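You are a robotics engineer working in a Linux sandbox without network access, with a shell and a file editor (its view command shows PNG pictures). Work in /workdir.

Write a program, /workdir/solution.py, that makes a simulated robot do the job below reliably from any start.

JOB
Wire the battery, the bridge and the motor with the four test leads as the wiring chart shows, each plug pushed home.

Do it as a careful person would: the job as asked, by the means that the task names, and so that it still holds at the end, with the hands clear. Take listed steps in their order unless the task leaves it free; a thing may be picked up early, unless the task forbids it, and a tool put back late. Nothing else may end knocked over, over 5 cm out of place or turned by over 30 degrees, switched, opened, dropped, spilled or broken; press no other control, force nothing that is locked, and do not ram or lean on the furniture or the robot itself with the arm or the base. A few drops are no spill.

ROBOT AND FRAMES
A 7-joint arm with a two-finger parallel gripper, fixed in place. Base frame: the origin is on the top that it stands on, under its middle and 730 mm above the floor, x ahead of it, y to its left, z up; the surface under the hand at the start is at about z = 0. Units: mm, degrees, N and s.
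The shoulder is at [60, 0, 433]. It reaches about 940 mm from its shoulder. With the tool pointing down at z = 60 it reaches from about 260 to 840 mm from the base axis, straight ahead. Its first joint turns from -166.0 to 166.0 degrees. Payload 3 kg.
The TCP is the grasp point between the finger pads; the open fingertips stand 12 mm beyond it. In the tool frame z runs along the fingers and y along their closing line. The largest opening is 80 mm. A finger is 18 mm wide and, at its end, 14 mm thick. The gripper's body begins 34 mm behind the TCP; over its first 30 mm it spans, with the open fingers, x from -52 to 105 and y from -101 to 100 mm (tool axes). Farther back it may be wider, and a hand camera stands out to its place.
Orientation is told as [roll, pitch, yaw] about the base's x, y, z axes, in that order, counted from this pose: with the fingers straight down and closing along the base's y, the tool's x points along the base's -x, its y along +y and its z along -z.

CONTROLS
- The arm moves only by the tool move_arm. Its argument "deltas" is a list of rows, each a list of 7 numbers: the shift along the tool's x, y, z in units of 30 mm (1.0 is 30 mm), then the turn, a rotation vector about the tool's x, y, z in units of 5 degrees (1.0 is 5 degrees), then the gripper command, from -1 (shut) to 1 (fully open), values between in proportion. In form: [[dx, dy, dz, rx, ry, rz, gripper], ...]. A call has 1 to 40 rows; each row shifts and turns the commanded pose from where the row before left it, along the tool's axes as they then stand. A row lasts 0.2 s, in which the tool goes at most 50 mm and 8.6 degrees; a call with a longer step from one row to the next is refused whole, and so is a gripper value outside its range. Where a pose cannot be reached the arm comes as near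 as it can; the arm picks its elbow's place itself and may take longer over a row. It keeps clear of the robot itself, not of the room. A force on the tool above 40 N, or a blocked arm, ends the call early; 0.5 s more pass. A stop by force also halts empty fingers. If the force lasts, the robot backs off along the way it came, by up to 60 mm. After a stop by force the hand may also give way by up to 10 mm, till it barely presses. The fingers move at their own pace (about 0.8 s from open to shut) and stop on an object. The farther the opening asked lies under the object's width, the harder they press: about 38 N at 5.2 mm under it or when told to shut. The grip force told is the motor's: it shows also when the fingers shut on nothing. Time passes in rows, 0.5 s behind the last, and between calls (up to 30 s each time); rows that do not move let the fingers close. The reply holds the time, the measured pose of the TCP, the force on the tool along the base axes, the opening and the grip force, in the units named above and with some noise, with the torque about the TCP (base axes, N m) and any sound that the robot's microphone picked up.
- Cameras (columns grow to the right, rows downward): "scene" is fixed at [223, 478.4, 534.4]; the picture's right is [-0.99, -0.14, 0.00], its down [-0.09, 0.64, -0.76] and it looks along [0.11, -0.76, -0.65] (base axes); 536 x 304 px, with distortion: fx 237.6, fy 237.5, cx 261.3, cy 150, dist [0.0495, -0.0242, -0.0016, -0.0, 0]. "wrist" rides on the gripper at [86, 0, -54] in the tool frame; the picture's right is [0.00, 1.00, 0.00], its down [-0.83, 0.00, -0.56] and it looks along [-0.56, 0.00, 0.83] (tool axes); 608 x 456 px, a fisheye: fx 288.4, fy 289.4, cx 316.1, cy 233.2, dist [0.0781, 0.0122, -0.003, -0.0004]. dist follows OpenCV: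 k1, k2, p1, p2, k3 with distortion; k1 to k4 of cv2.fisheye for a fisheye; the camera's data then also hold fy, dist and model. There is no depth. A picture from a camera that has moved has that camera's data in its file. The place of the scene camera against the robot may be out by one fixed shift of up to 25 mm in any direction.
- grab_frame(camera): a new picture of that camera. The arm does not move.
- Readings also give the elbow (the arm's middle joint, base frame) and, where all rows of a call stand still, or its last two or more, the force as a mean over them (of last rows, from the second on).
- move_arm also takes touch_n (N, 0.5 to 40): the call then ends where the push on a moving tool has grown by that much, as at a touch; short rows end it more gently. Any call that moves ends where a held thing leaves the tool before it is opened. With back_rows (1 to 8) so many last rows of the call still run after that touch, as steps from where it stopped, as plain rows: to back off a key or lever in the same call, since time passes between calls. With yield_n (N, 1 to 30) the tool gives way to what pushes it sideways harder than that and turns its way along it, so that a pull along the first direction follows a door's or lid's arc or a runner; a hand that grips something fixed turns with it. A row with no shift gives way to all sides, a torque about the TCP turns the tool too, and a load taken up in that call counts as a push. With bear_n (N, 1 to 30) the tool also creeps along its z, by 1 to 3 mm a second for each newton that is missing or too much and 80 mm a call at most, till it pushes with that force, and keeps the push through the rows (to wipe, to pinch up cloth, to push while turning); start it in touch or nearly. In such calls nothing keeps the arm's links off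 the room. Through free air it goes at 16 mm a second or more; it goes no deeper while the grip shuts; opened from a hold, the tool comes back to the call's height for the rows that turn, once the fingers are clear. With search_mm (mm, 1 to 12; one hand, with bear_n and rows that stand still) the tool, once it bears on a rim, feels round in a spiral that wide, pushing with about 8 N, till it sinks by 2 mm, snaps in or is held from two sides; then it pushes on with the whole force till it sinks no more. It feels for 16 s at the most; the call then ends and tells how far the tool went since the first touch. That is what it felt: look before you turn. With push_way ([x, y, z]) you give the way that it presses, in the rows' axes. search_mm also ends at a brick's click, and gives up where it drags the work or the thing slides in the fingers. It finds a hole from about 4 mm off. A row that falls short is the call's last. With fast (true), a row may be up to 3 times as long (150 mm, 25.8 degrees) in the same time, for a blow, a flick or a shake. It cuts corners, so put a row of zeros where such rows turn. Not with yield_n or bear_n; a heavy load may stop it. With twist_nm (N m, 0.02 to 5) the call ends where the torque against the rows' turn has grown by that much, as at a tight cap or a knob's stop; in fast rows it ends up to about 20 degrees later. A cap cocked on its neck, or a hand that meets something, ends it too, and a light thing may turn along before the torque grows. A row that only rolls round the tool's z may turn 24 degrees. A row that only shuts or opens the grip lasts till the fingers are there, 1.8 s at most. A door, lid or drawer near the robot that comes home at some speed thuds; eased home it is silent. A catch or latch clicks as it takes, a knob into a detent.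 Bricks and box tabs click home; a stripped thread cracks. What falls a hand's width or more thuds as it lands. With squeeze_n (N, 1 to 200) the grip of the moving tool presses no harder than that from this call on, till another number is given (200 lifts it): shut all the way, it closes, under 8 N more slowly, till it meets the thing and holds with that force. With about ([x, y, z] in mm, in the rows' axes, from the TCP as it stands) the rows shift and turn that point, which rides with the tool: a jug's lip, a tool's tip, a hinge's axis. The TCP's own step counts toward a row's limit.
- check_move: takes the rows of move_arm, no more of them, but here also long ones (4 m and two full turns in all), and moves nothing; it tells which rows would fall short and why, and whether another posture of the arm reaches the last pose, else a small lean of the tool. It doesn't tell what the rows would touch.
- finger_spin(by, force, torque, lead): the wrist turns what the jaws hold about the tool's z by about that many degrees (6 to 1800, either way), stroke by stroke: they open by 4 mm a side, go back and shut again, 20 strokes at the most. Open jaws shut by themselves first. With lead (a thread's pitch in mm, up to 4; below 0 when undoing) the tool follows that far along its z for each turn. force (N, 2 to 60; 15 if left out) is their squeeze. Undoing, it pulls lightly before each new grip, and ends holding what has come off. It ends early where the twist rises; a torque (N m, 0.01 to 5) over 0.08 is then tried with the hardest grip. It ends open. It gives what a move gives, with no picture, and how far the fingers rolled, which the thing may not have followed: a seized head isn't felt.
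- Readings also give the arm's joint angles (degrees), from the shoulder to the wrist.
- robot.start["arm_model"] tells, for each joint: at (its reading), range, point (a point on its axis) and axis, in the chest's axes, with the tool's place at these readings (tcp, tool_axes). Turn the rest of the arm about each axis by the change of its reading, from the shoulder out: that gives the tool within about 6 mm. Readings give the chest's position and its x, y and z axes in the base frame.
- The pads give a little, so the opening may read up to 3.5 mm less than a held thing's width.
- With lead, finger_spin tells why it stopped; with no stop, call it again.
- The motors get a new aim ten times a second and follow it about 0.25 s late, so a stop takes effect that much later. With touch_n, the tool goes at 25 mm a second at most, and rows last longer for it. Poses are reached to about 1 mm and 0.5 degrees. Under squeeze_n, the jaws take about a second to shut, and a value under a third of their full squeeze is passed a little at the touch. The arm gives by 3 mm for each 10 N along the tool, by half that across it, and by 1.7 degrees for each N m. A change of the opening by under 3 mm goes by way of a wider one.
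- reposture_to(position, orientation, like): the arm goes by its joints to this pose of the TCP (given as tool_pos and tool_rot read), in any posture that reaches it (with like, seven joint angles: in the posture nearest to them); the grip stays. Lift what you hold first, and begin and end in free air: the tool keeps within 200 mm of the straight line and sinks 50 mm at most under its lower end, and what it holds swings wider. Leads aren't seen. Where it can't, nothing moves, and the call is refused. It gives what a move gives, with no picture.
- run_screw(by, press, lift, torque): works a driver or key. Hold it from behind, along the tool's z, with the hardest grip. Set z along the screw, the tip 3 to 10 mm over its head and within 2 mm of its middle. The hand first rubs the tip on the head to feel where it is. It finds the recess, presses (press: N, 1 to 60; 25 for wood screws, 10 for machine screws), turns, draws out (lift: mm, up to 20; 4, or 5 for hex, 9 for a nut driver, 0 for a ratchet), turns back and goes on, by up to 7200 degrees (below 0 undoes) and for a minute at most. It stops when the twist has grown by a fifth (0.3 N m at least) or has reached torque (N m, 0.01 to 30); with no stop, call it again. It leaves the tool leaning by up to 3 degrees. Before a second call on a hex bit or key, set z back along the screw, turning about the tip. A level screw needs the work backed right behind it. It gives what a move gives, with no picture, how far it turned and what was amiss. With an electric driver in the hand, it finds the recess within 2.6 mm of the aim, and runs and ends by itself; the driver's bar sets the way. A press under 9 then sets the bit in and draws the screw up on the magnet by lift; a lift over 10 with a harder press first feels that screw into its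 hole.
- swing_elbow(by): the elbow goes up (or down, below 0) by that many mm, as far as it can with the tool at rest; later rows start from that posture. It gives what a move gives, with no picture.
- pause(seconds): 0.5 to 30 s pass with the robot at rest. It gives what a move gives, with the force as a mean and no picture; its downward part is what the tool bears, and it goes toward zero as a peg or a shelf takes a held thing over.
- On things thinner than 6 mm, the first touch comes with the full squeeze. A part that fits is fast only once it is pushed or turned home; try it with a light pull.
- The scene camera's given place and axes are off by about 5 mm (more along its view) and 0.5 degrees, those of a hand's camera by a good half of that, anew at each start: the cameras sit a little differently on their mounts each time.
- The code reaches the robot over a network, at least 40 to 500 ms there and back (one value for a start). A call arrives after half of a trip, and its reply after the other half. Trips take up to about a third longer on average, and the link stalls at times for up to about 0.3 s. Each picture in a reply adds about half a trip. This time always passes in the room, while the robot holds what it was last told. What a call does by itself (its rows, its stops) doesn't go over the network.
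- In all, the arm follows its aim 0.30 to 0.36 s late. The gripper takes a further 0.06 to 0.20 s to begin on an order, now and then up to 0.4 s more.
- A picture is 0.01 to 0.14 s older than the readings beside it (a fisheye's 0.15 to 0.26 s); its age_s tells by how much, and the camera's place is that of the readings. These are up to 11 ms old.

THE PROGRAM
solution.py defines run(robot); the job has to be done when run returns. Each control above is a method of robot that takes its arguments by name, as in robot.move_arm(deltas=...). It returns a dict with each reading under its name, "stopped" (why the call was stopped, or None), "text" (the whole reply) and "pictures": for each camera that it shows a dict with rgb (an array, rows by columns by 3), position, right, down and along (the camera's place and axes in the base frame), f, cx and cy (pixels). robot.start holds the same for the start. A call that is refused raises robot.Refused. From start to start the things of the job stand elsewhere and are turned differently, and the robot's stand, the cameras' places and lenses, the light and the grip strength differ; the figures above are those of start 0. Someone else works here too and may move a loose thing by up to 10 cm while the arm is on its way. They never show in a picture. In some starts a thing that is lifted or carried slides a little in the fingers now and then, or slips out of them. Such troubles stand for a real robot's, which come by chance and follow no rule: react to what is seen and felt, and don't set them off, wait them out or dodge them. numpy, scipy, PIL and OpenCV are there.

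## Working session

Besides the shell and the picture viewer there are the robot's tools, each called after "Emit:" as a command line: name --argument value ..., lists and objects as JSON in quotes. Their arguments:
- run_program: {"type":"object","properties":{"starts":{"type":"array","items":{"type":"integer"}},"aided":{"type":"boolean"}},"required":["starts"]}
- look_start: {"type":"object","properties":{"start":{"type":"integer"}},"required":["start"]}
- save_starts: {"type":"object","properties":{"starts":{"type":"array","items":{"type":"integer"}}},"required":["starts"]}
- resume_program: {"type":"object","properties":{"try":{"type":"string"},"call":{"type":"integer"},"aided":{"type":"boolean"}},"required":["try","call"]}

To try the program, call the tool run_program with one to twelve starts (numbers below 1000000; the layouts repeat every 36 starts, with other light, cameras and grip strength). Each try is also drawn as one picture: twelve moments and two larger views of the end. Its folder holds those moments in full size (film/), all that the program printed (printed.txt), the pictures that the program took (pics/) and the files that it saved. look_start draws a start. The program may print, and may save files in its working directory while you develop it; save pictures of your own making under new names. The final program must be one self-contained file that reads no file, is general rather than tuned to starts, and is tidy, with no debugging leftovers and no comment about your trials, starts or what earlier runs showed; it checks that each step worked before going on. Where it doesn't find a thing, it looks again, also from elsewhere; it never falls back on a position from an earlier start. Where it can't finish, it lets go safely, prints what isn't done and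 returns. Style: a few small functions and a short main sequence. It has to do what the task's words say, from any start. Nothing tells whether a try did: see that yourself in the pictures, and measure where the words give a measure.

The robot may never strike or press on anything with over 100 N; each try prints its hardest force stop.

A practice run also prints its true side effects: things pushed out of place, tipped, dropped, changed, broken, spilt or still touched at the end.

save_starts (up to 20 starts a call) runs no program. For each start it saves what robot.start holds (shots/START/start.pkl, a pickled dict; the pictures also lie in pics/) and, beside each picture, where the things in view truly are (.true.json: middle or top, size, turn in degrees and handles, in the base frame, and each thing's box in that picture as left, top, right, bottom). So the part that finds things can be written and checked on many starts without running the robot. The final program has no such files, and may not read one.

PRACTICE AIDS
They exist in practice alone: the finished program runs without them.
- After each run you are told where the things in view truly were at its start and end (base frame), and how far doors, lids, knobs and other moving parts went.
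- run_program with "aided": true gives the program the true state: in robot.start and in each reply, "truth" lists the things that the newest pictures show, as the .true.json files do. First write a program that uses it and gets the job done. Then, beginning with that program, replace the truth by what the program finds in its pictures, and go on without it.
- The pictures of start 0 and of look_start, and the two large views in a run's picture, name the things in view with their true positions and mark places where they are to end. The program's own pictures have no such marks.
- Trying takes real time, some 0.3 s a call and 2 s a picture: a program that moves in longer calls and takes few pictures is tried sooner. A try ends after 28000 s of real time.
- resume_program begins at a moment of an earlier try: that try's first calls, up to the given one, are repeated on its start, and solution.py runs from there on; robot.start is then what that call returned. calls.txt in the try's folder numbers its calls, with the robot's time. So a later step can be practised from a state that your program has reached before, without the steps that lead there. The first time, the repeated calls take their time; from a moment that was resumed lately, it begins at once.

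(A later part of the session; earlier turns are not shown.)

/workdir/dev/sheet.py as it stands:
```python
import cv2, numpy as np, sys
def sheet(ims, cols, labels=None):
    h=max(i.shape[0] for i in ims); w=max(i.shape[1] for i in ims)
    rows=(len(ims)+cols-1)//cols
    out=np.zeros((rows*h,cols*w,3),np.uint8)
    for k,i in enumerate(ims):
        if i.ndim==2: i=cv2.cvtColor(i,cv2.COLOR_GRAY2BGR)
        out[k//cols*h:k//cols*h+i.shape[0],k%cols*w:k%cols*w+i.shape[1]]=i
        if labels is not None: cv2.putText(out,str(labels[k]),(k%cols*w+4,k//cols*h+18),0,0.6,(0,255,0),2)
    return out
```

View /workdir/dev/a.png

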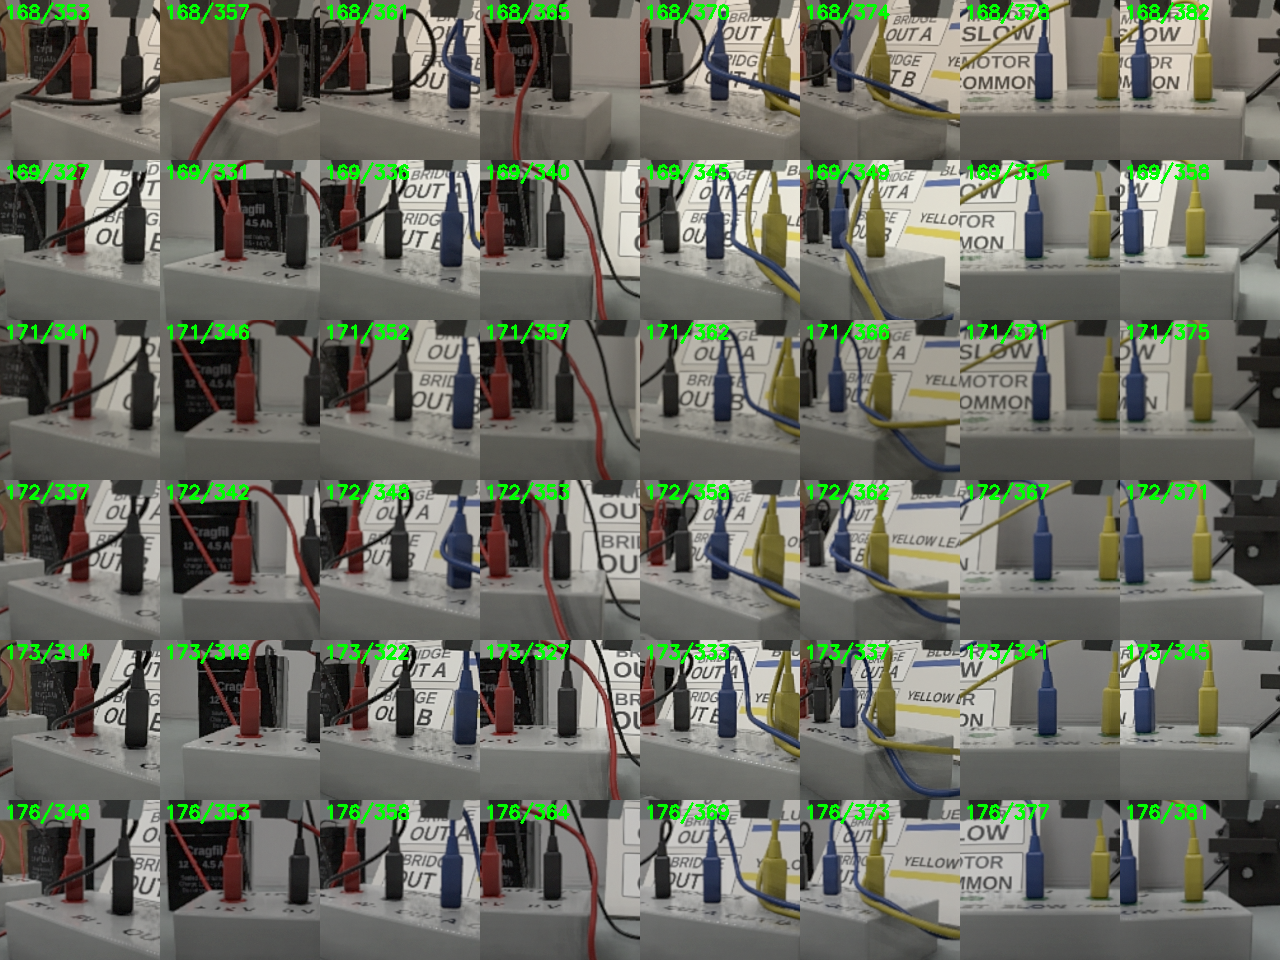

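View /workdir/runs/033_start175/film.png

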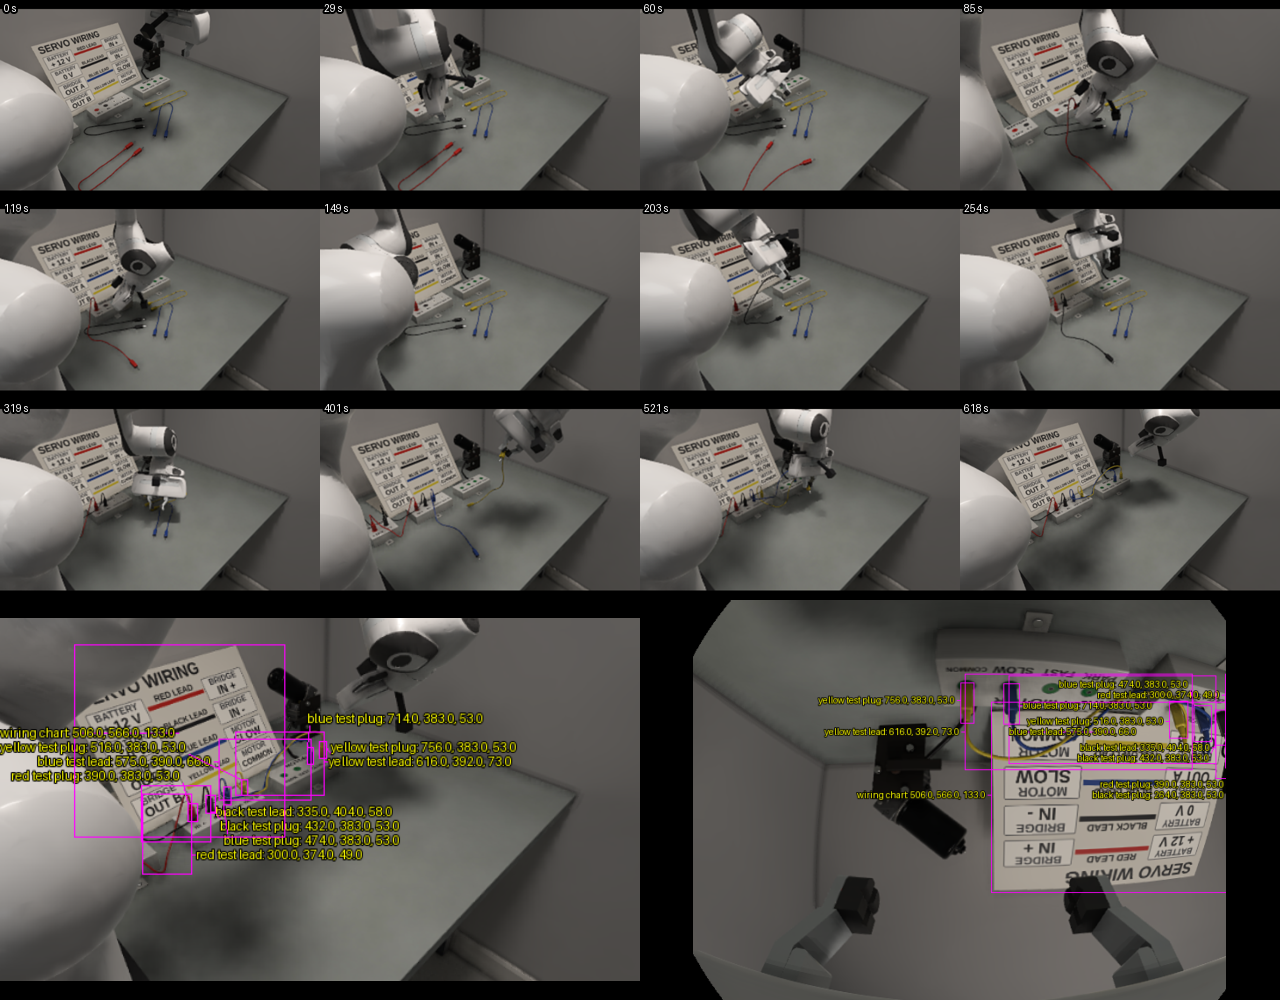

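```bash
cd /workdir/dev; python - <<'E'
import cv2, numpy as np, glob
from sheet import sheet
fs=sorted(glob.glob('/workdir/runs/033_start175/pics/*_wrist.png'))[-11:-7]
ims=[cv2.resize((255*(cv2.imread(f)[170:330,236:396]/255)**0.7).astype(np.uint8)[::-1,::-1],None,fx=2,fy=2) for f in fs]
cv2.imwrite('b.png',sheet(ims,4,[f[-13:-10] for f in fs]))
E
```

```text
(no output)
```

View /workdir/dev/b.png

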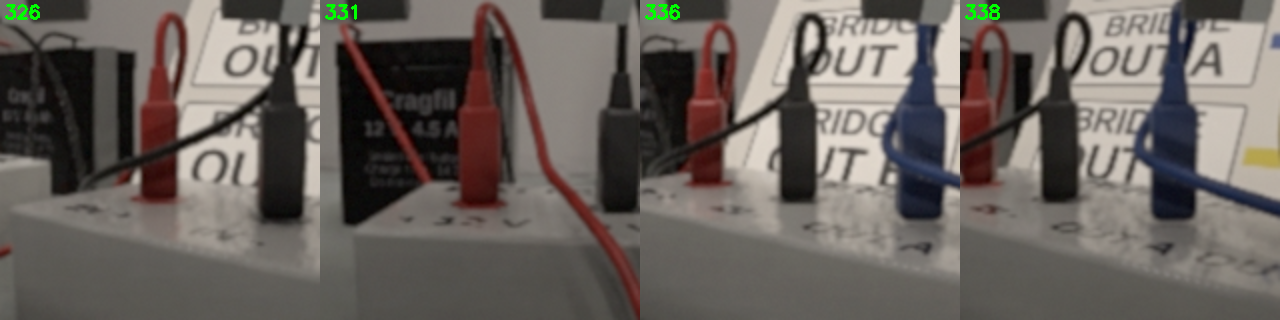

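Emit:
run_program --starts '[156,157,158,159,160,161,162,163,164,165,166,167]' --aided false

```text
start 156: the program ran to its end; ended at 701 s after 335 calls; force stops 0; side effects: none; picture: runs/034_start156/film.png
truly, at the start (base frame, mm): red test lead middle [329.0, -52.0, 2.0]; red test plug middle [396.0, -155.0, 6.0], turned -137.0 degrees; red test plug middle [426.0, -127.0, 6.0], turned -137.0 degrees; black test lead middle [328.0, 87.0, 2.0]; black test plug middle [389.0, -19.0, 6.0], turned -140.0 degrees; black test plug middle [421.0, 8.0, 6.0], turned -140.0 degrees; blue test lead middle [554.0, -381.0, 2.0]; blue test plug middle [509.0, -268.0, 6.0], turned 12.0 degrees; blue test plug middle [550.0, -259.0, 6.0], turned 12.0 degrees; yellow test lead middle [584.0, -152.0, 2.0]; yellow test plug middle [470.0, -113.0, 6.0], turned 66.0 degrees; yellow test plug middle [487.0, -74.0, 6.0], turned 66.0 degrees; wiring chart middle [697.0, 99.0, 133.0], turned -41.0 degrees
truly, at the end (base frame, mm): red test lead middle [447.0, 71.0, 52.0]; red test plug middle [392.0, 149.0, 53.0], turned -15.0 degrees; red test plug middle [511.0, 30.0, 53.0], turned -175.0 degrees; black test lead middle [489.0, 83.0, 58.0]; black test plug middle [541.0, 1.0, 53.0], turned 175.0 degrees; black test plug middle [422.0, 119.0, 53.0], turned -35.0 degrees; blue test lead middle [653.0, -105.0, 68.0]; blue test plug middle [740.0, -199.0, 53.0], turned -134.0 degrees; blue test plug middle [571.0, -29.0, 53.0], turned 175.0 degrees; yellow test lead middle [687.0, -120.0, 68.0]; yellow test plug middle [600.0, -59.0, 53.0], turned 166.0 degrees; yellow test plug middle [770.0, -228.0, 53.0], turned -34.0 degrees; wiring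 chart middle [697.0, 99.0, 133.0], turned -41.0 degrees

start 157: the program ran to its end; ended at 664 s after 318 calls; force stops 0; side effects: none; picture: runs/034_start157/film.png
truly, at the start (base frame, mm): red test lead middle [276.0, -136.0, 2.0]; red test plug middle [376.0, -207.0, 6.0], turned -116.0 degrees; red test plug middle [394.0, -169.0, 6.0], turned -116.0 degrees; black test lead middle [331.0, 8.0, 2.0]; black test plug middle [433.0, -61.0, 6.0], turned -114.0 degrees; black test plug middle [450.0, -23.0, 6.0], turned -114.0 degrees; blue test lead middle [505.0, -348.0, 2.0]; blue test plug middle [439.0, -245.0, 6.0], turned 23.0 degrees; blue test plug middle [478.0, -229.0, 6.0], turned 23.0 degrees; yellow test lead middle [539.0, -276.0, 2.0]; yellow test plug middle [485.0, -165.0, 6.0], turned 16.0 degrees; yellow test plug middle [526.0, -154.0, 6.0], turned 16.0 degrees
truly, at the end (base frame, mm): red test lead middle [482.0, 37.0, 54.0]; red test plug middle [428.0, 114.0, 53.0], turned -45.0 degrees; red test plug middle [547.0, -5.0, 53.0], turned 175.0 degrees; black test lead middle [524.0, 49.0, 57.0]; black test plug middle [576.0, -35.0, 53.0], turned 175.0 degrees; black test plug middle [457.0, 84.0, 53.0], turned -35.0 degrees; blue test lead middle [691.0, -141.0, 71.0]; blue test plug middle [776.0, -234.0, 53.0], turned -135.0 degrees; blue test plug middle [606.0, -64.0, 53.0], turned 174.0 degrees; yellow test lead middle [704.0, -163.0, 75.0]; yellow test plug middle [805.0, -264.0, 53.0], turned -135.0 degrees; yellow test plug middle [636.0, -94.0, 53.0], turned -175.0 degrees; wiring chart middle [738.0, 72.0, 133.0], turned -45.0 degrees

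start 158: the program ran to its end; ended at 742 s after 358 calls; force stops 0; side effects: none; picture: runs/034_start158/film.png
truly, at the start (base frame, mm): red test lead middle [248.0, 17.0, 3.0]; red test plug middle [357.0, 74.0, 6.0], turned -53.0 degrees; red test plug middle [331.0, 107.0, 6.0], turned -51.0 degrees; black test lead middle [343.0, 108.0, 2.0]; black test plug middle [464.0, 88.0, 6.0], turned -89.0 degrees; black test plug middle [464.0, 130.0, 6.0], turned -89.0 degrees; blue test lead middle [674.0, 66.0, 2.0]; blue test plug middle [559.0, 24.0, 6.0], turned 100.0 degrees; blue test plug middle [552.0, 66.0, 6.0], turned 100.0 degrees; yellow test lead middle [744.0, 157.0, 2.0]; yellow test plug middle [625.0, 129.0, 6.0], turned 93.0 degrees; yellow test plug middle [622.0, 171.0, 6.0], turned 93.0 degrees
truly, at the end (base frame, mm): red test lead middle [331.0, 276.0, 57.0]; red test plug middle [222.0, 283.0, 53.0], turned 50.0 degrees; red test plug middle [390.0, 283.0, 53.0], turned -130.0 degrees; black test lead middle [343.0, 266.0, 52.0]; black test plug middle [264.0, 283.0, 53.0], turned 110.0 degrees; black test plug middle [432.0, 283.0, 53.0], turned -140.0 degrees; blue test lead middle [580.0, 284.0, 67.0]; blue test plug middle [714.0, 283.0, 53.0], turned -89.0 degrees; blue test plug middle [474.0, 283.0, 53.0], turned -140.0 degrees; yellow test lead middle [613.0, 292.0, 68.0]; yellow test plug middle [516.0, 283.0, 53.0], turned -130.0 degrees; yellow test plug middle [756.0, 283.0, 53.0], turned 11.0 degrees; wiring chart middle [463.0, 461.0, 133.0], turned 2.0 degrees

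start 159: the program ran to its end; ended at 675 s after 329 calls; force stops 0; side effects: none; picture: runs/034_start159/film.png
truly, at the start (base frame, mm): red test lead middle [9.0, -335.0, 2.0]; red test plug middle [45.0, -452.0, 6.0], turned -153.0 degrees; red test plug middle [83.0, -433.0, 6.0], turned -153.0 degrees; black test lead middle [188.0, -256.0, 2.0]; black test plug middle [168.0, -375.0, 6.0], turned 176.0 degrees; black test plug middle [210.0, -378.0, 6.0], turned 176.0 degrees; blue test lead middle [76.0, -664.0, 3.0]; blue test plug middle [11.0, -561.0, 6.0], turned 23.0 degrees; blue test plug middle [49.0, -543.0, 6.0], turned 23.0 degrees; yellow test lead middle [141.0, -684.0, 3.0]; yellow test plug middle [181.0, -568.0, 6.0], turned -25.0 degrees; yellow test plug middle [217.0, -590.0, 6.0], turned -26.0 degrees; wiring chart middle [460.0, -444.0, 133.0], turned -94.0 degrees
truly, at the end (base frame, mm): red test lead middle [284.0, -324.0, 58.0]; red test plug middle [283.0, -390.0, 53.0], turned 129.0 degrees; red test plug middle [283.0, -222.0, 53.0], turned -161.0 degrees; black test lead middle [287.0, -338.0, 58.0]; black test plug middle [283.0, -432.0, 53.0], turned 130.0 degrees; black test plug middle [283.0, -264.0, 53.0], turned -80.0 degrees; blue test lead middle [294.0, -581.0, 67.0]; blue test plug middle [283.0, -474.0, 53.0], turned 132.0 degrees; blue test plug middle [283.0, -714.0, 53.0], turned 0.0 degrees; yellow test lead middle [287.0, -615.0, 74.0]; yellow test plug middle [283.0, -756.0, 53.0], turned 170.0 degrees; yellow test plug middle [283.0, -516.0, 53.0], turned 129.0 degrees; wiring chart middle [460.0, -444.0, 133.0], turned -94.0 degrees

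start 160: the program ran to its end; ended at 723 s after 369 calls; force stops 0; side effects: none; picture: runs/034_start160/film.png
truly, at the start (base frame, mm): red test lead middle [367.0, 160.0, 2.0]; red test plug middle [484.0, 195.0, 6.0], turned -63.0 degrees; red test plug middle [466.0, 232.0, 6.0], turned -63.0 degrees; black test lead middle [187.0, 283.0, 2.0]; black test plug middle [307.0, 259.0, 6.0], turned -91.0 degrees; black test plug middle [308.0, 301.0, 6.0], turned -91.0 degrees; blue test lead middle [678.0, 127.0, 2.0]; blue test plug middle [556.0, 129.0, 6.0], turned 79.0 degrees; blue test plug middle [564.0, 171.0, 6.0], turned 79.0 degrees; yellow test lead middle [699.0, 283.0, 2.0]; yellow test plug middle [584.0, 242.0, 6.0], turned 100.0 degrees; yellow test plug middle [577.0, 284.0, 6.0], turned 100.0 degrees; wiring chart middle [495.0, 560.0, 133.0], turned 3.0 degrees
truly, at the end (base frame, mm): red test lead middle [315.0, 364.0, 51.0]; red test plug middle [390.0, 383.0, 53.0], turned -139.0 degrees; black test lead middle [333.0, 408.0, 59.0]; black test plug middle [432.0, 383.0, 53.0], turned -140.0 degrees; black test plug middle [264.0, 383.0, 53.0], turned 9.0 degrees; blue test lead middle [580.0, 381.0, 67.0]; blue test plug middle [714.0, 383.0, 53.0], turned -90.0 degrees; blue test plug middle [474.0, 383.0, 53.0], turned -141.0 degrees; yellow test lead middle [613.0, 391.0, 68.0]; yellow test plug middle [516.0, 383.0, 53.0], turned -131.0 degrees; yellow test plug middle [756.0, 383.0, 53.0], turned 0.0 degrees; wiring chart middle [495.0, 560.0, 133.0], turned 3.0 degrees

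start 161: the program ran to its end; ended at 777 s after 351 calls; force stops 0; side effects: none; picture: runs/034_start161/film.png
truly, at the start (base frame, mm): red test lead middle [102.0, 421.0, 2.0]; red test plug middle [178.0, 517.0, 6.0], turned -28.0 degrees; red test plug middle [141.0, 538.0, 6.0], turned -29.0 degrees; black test lead middle [57.0, 345.0, 3.0]; black test plug middle [127.0, 447.0, 6.0], turned -26.0 degrees; black test plug middle [87.0, 462.0, 6.0], turned -29.0 degrees; blue test lead middle [377.0, 599.0, 2.0]; blue test plug middle [308.0, 498.0, 6.0], turned 136.0 degrees; blue test plug middle [278.0, 528.0, 6.0], turned 136.0 degrees; yellow test lead middle [313.0, 666.0, 2.0]; yellow test plug middle [223.0, 582.0, 6.0], turned 123.0 degrees; yellow test plug middle [200.0, 617.0, 6.0], turned 123.0 degrees; wiring chart middle [-79.0, 714.0, 133.0], turned 40.0 degrees
truly, at the end (base frame, mm): red test lead middle [-99.0, 510.0, 55.0]; red test plug middle [5.0, 547.0, 53.0], turned -85.0 degrees; red test plug middle [-114.0, 428.0, 53.0], turned 45.0 degrees; black test lead middle [-49.0, 526.0, 57.0]; black test plug middle [34.0, 576.0, 53.0], turned -95.0 degrees; black test plug middle [-84.0, 458.0, 53.0], turned 54.0 degrees; blue test lead middle [140.0, 680.0, 67.0]; blue test plug middle [234.0, 776.0, 53.0], turned -45.0 degrees; blue test plug middle [64.0, 606.0, 53.0], turned -95.0 degrees; yellow test lead middle [158.0, 711.0, 67.0]; yellow test plug middle [94.0, 636.0, 53.0], turned -85.0 degrees; yellow test plug middle [264.0, 806.0, 53.0], turned 36.0 degrees; wiring chart middle [-79.0, 714.0, 133.0], turned 40.0 degrees

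start 162: the program ran to its end; ended at 613 s after 297 calls; force stops 0; side effects: none; picture: runs/034_start162/film.png
truly, at the start (base frame, mm): red test lead middle [259.0, -81.0, 2.0]; red test plug middle [380.0, -57.0, 6.0], turned -68.0 degrees; red test plug middle [364.0, -18.0, 6.0], turned -68.0 degrees; black test lead middle [261.0, 2.0, 2.0]; black test plug middle [378.0, 40.0, 6.0], turned -62.0 degrees; black test plug middle [358.0, 77.0, 6.0], turned -62.0 degrees; blue test lead middle [682.0, -43.0, 2.0]; blue test plug middle [560.0, -36.0, 6.0], turned 77.0 degrees; blue test plug middle [570.0, 5.0, 6.0], turned 77.0 degrees; yellow test lead middle [642.0, 97.0, 2.0]; yellow test plug middle [521.0, 75.0, 6.0], turned 91.0 degrees; yellow test plug middle [521.0, 117.0, 6.0], turned 91.0 degrees; wiring chart middle [493.0, 348.0, 133.0], turned 2.0 degrees
truly, at the end (base frame, mm): red test lead middle [322.0, 189.0, 60.0]; red test plug middle [390.0, 183.0, 53.0], turned -132.0 degrees; red test plug middle [222.0, 183.0, 53.0], turned -40.0 degrees; black test lead middle [361.0, 188.0, 71.0]; black test plug middle [432.0, 183.0, 53.0], turned -140.0 degrees; black test plug middle [264.0, 183.0, 53.0], turned -50.0 degrees; blue test lead middle [580.0, 182.0, 67.0]; blue test plug middle [714.0, 183.0, 53.0], turned -89.0 degrees; blue test plug middle [474.0, 183.0, 53.0], turned -141.0 degrees; yellow test lead middle [613.0, 191.0, 70.0]; yellow test plug middle [516.0, 183.0, 53.0], turned -130.0 degrees; yellow test plug middle [756.0, 183.0, 53.0], turned 9.0 degrees; wiring chart middle [493.0, 348.0, 133.0], turned 2.0 degrees

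start 163: the program ran to its end; ended at 740 s after 346 calls; force stops 0; side effects: none; picture: runs/034_start163/film.png
truly, at the start (base frame, mm): red test lead middle [193.0, -359.0, 2.0]; red test plug middle [159.0, -477.0, 6.0], turned 174.0 degrees; red test plug middle [200.0, -481.0, 6.0], turned 174.0 degrees; black test lead middle [282.0, -278.0, 2.0]; black test plug middle [252.0, -397.0, 6.0], turned 176.0 degrees; black test plug middle [293.0, -400.0, 6.0], turned 176.0 degrees; blue test lead middle [190.0, -672.0, 3.0]; blue test plug middle [131.0, -565.0, 6.0], turned 19.0 degrees; blue test plug middle [172.0, -552.0, 6.0], turned 20.0 degrees; yellow test lead middle [221.0, -604.0, 3.0]; yellow test plug middle [262.0, -489.0, 6.0], turned -29.0 degrees; yellow test plug middle [299.0, -509.0, 6.0], turned -29.0 degrees; wiring chart middle [556.0, -484.0, 133.0], turned -86.0 degrees
truly, at the end (base frame, mm): red test lead middle [373.0, -309.0, 57.0]; red test plug middle [383.0, -222.0, 53.0], turned -90.0 degrees; red test plug middle [383.0, -390.0, 53.0], turned 130.0 degrees; black test lead middle [384.0, -337.0, 55.0]; black test plug middle [383.0, -264.0, 53.0], turned 10.0 degrees; black test plug middle [383.0, -432.0, 53.0], turned 130.0 degrees; blue test lead middle [387.0, -580.0, 67.0]; blue test plug middle [383.0, -714.0, 53.0], turned -180.0 degrees; blue test plug middle [383.0, -474.0, 53.0], turned 130.0 degrees; yellow test lead middle [383.0, -612.0, 74.0]; yellow test plug middle [383.0, -756.0, 53.0], turned 171.0 degrees; yellow test plug middle [383.0, -516.0, 53.0], turned 140.0 degrees; wiring chart middle [556.0, -484.0, 133.0], turned -86.0 degrees

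start 164: the program ran to its end; ended at 644 s after 310 calls; force stops 0; side effects: none; picture: runs/034_start164/film.png
truly, at the start (base frame, mm): red test lead middle [295.0, -65.0, 2.0]; red test plug middle [352.0, -173.0, 6.0], turned -142.0 degrees; red test plug middle [385.0, -148.0, 6.0], turned -142.0 degrees; black test lead middle [420.0, -65.0, 2.0]; black test plug middle [457.0, -180.0, 6.0], turned -156.0 degrees; black test plug middle [495.0, -163.0, 6.0], turned -156.0 degrees; blue test lead middle [587.0, -430.0, 2.0]; blue test plug middle [487.0, -360.0, 6.0], turned 45.0 degrees; blue test plug middle [517.0, -330.0, 6.0], turned 45.0 degrees; yellow test lead middle [670.0, -352.0, 2.0]; yellow test plug middle [561.0, -296.0, 6.0], turned 53.0 degrees; yellow test plug middle [586.0, -262.0, 6.0], turned 53.0 degrees; wiring chart middle [706.0, 16.0, 133.0], turned -43.0 degrees
truly, at the end (base frame, mm): red test lead middle [443.0, 0.0, 52.0]; red test plug middle [392.0, 78.0, 53.0], turned -15.0 degrees; red test plug middle [511.0, -40.0, 53.0], turned 176.0 degrees; black test lead middle [475.0, -2.0, 54.0]; black test plug middle [422.0, 49.0, 53.0], turned 54.0 degrees; black test plug middle [541.0, -70.0, 53.0], turned 176.0 degrees; blue test lead middle [645.0, -176.0, 67.0]; blue test plug middle [740.0, -270.0, 53.0], turned -135.0 degrees; blue test plug middle [571.0, -100.0, 53.0], turned 175.0 degrees; yellow test lead middle [675.0, -192.0, 70.0]; yellow test plug middle [600.0, -129.0, 53.0], turned -175.0 degrees; yellow test plug middle [770.0, -299.0, 53.0], turned -35.0 degrees; wiring chart middle [706.0, 16.0, 133.0], turned -43.0 degrees

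start 165: the program ran to its end; ended at 706 s after 352 calls; force stops 0; side effects: none; picture: runs/034_start165/film.png
truly, at the start (base frame, mm): red test lead middle [338.0, -197.0, 2.0]; red test plug middle [428.0, -280.0, 6.0], turned -125.0 degrees; red test plug middle [452.0, -245.0, 6.0], turned -126.0 degrees; black test lead middle [254.0, -123.0, 3.0]; black test plug middle [346.0, -205.0, 6.0], turned -122.0 degrees; black test plug middle [368.0, -168.0, 6.0], turned -120.0 degrees; blue test lead middle [422.0, -373.0, 2.0]; blue test plug middle [325.0, -299.0, 6.0], turned 43.0 degrees; blue test plug middle [356.0, -271.0, 6.0], turned 43.0 degrees; yellow test lead middle [601.0, -458.0, 2.0]; yellow test plug middle [513.0, -372.0, 6.0], turned 36.0 degrees; yellow test plug middle [547.0, -348.0, 6.0], turned 36.0 degrees; wiring chart middle [601.0, -26.0, 133.0], turned -46.0 degrees
truly, at the end (base frame, mm): red test lead middle [365.0, -63.0, 49.0]; red test plug middle [322.0, 8.0, 53.0], turned 84.0 degrees; red test plug middle [441.0, -111.0, 53.0], turned 175.0 degrees; black test lead middle [397.0, -102.0, 53.0]; black test plug middle [351.0, -22.0, 53.0], turned -25.0 degrees; black test plug middle [470.0, -141.0, 53.0], turned 175.0 degrees; blue test lead middle [575.0, -238.0, 67.0]; blue test plug middle [670.0, -340.0, 53.0], turned -134.0 degrees; blue test plug middle [500.0, -170.0, 53.0], turned 175.0 degrees; yellow test lead middle [610.0, -260.0, 65.0]; yellow test plug middle [530.0, -200.0, 53.0], turned -175.0 degrees; yellow test plug middle [699.0, -370.0, 53.0], turned -35.0 degrees

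start 166: the program ran to its end; ended at 781 s after 348 calls; force stops 0; side effects: none; picture: runs/034_start166/film.png
truly, at the start (base frame, mm): red test lead middle [151.0, 347.0, 2.0]; red test plug middle [239.0, 434.0, 6.0], turned -35.0 degrees; red test plug middle [204.0, 458.0, 6.0], turned -35.0 degrees; black test lead middle [13.0, 427.0, 2.0]; black test plug middle [120.0, 463.0, 6.0], turned -77.0 degrees; black test plug middle [111.0, 504.0, 6.0], turned -77.0 degrees; blue test lead middle [385.0, 582.0, 2.0]; blue test plug middle [287.0, 509.0, 6.0], turned 117.0 degrees; blue test plug middle [268.0, 547.0, 6.0], turned 117.0 degrees; yellow test lead middle [303.0, 645.0, 2.0]; yellow test plug middle [195.0, 588.0, 6.0], turned 108.0 degrees; yellow test plug middle [182.0, 628.0, 6.0], turned 108.0 degrees
truly, at the end (base frame, mm): red test lead middle [-41.0, 471.0, 49.0]; red test plug middle [-114.0, 428.0, 53.0], turned 145.0 degrees; red test plug middle [5.0, 547.0, 53.0], turned -85.0 degrees; black test lead middle [-27.0, 503.0, 56.0]; black test plug middle [34.0, 576.0, 53.0], turned -95.0 degrees; black test plug middle [-84.0, 458.0, 53.0], turned -35.0 degrees; blue test lead middle [130.0, 682.0, 66.0]; blue test plug middle [234.0, 776.0, 53.0], turned -45.0 degrees; blue test plug middle [64.0, 606.0, 53.0], turned -95.0 degrees; yellow test lead middle [158.0, 713.0, 73.0]; yellow test plug middle [94.0, 636.0, 53.0], turned -84.0 degrees; yellow test plug middle [263.0, 806.0, 54.0], turned 36.0 degrees; wiring chart middle [-30.0, 783.0, 133.0], turned 45.0 degrees

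start 167: the program ran to its end; ended at 740 s after 348 calls; force stops 0; side effects: none; picture: runs/034_start167/film.png
truly, at the start (base frame, mm): red test lead middle [366.0, 182.0, 2.0]; red test plug middle [460.0, 201.0, 6.0], turned -104.0 degrees; red test plug middle [470.0, 242.0, 6.0], turned -104.0 degrees; black test lead middle [262.0, 223.0, 2.0]; black test plug middle [384.0, 210.0, 6.0], turned -86.0 degrees; black test plug middle [381.0, 252.0, 6.0], turned -86.0 degrees; blue test lead middle [617.0, 71.0, 2.0]; blue test plug middle [505.0, 120.0, 6.0], turned 56.0 degrees; blue test plug middle [529.0, 155.0, 6.0], turned 56.0 degrees; yellow test lead middle [755.0, 207.0, 2.0]; yellow test plug middle [632.0, 211.0, 6.0], turned 79.0 degrees; yellow test plug middle [641.0, 252.0, 6.0], turned 79.0 degrees; wiring chart middle [494.0, 520.0, 133.0], turned -2.0 degrees
truly, at the end (base frame, mm): red test lead middle [270.0, 355.0, 85.0]; red test plug middle [390.0, 333.0, 53.0], turned -140.0 degrees; red test plug middle [222.0, 333.0, 53.0], turned -149.0 degrees; black test lead middle [333.0, 344.0, 73.0]; black test plug middle [432.0, 333.0, 53.0], turned -139.0 degrees; black test plug middle [264.0, 333.0, 53.0], turned 10.0 degrees; blue test lead middle [575.0, 338.0, 66.0]; blue test plug middle [714.0, 333.0, 53.0], turned -90.0 degrees; blue test plug middle [474.0, 333.0, 53.0], turned -140.0 degrees; yellow test lead middle [615.0, 347.0, 65.0]; yellow test plug middle [516.0, 333.0, 53.0], turned -130.0 degrees; yellow test plug middle [756.0, 333.0, 53.0], turned 11.0 degrees; wiring chart middle [494.0, 520.0, 133.0], turned -2.0 degrees
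```

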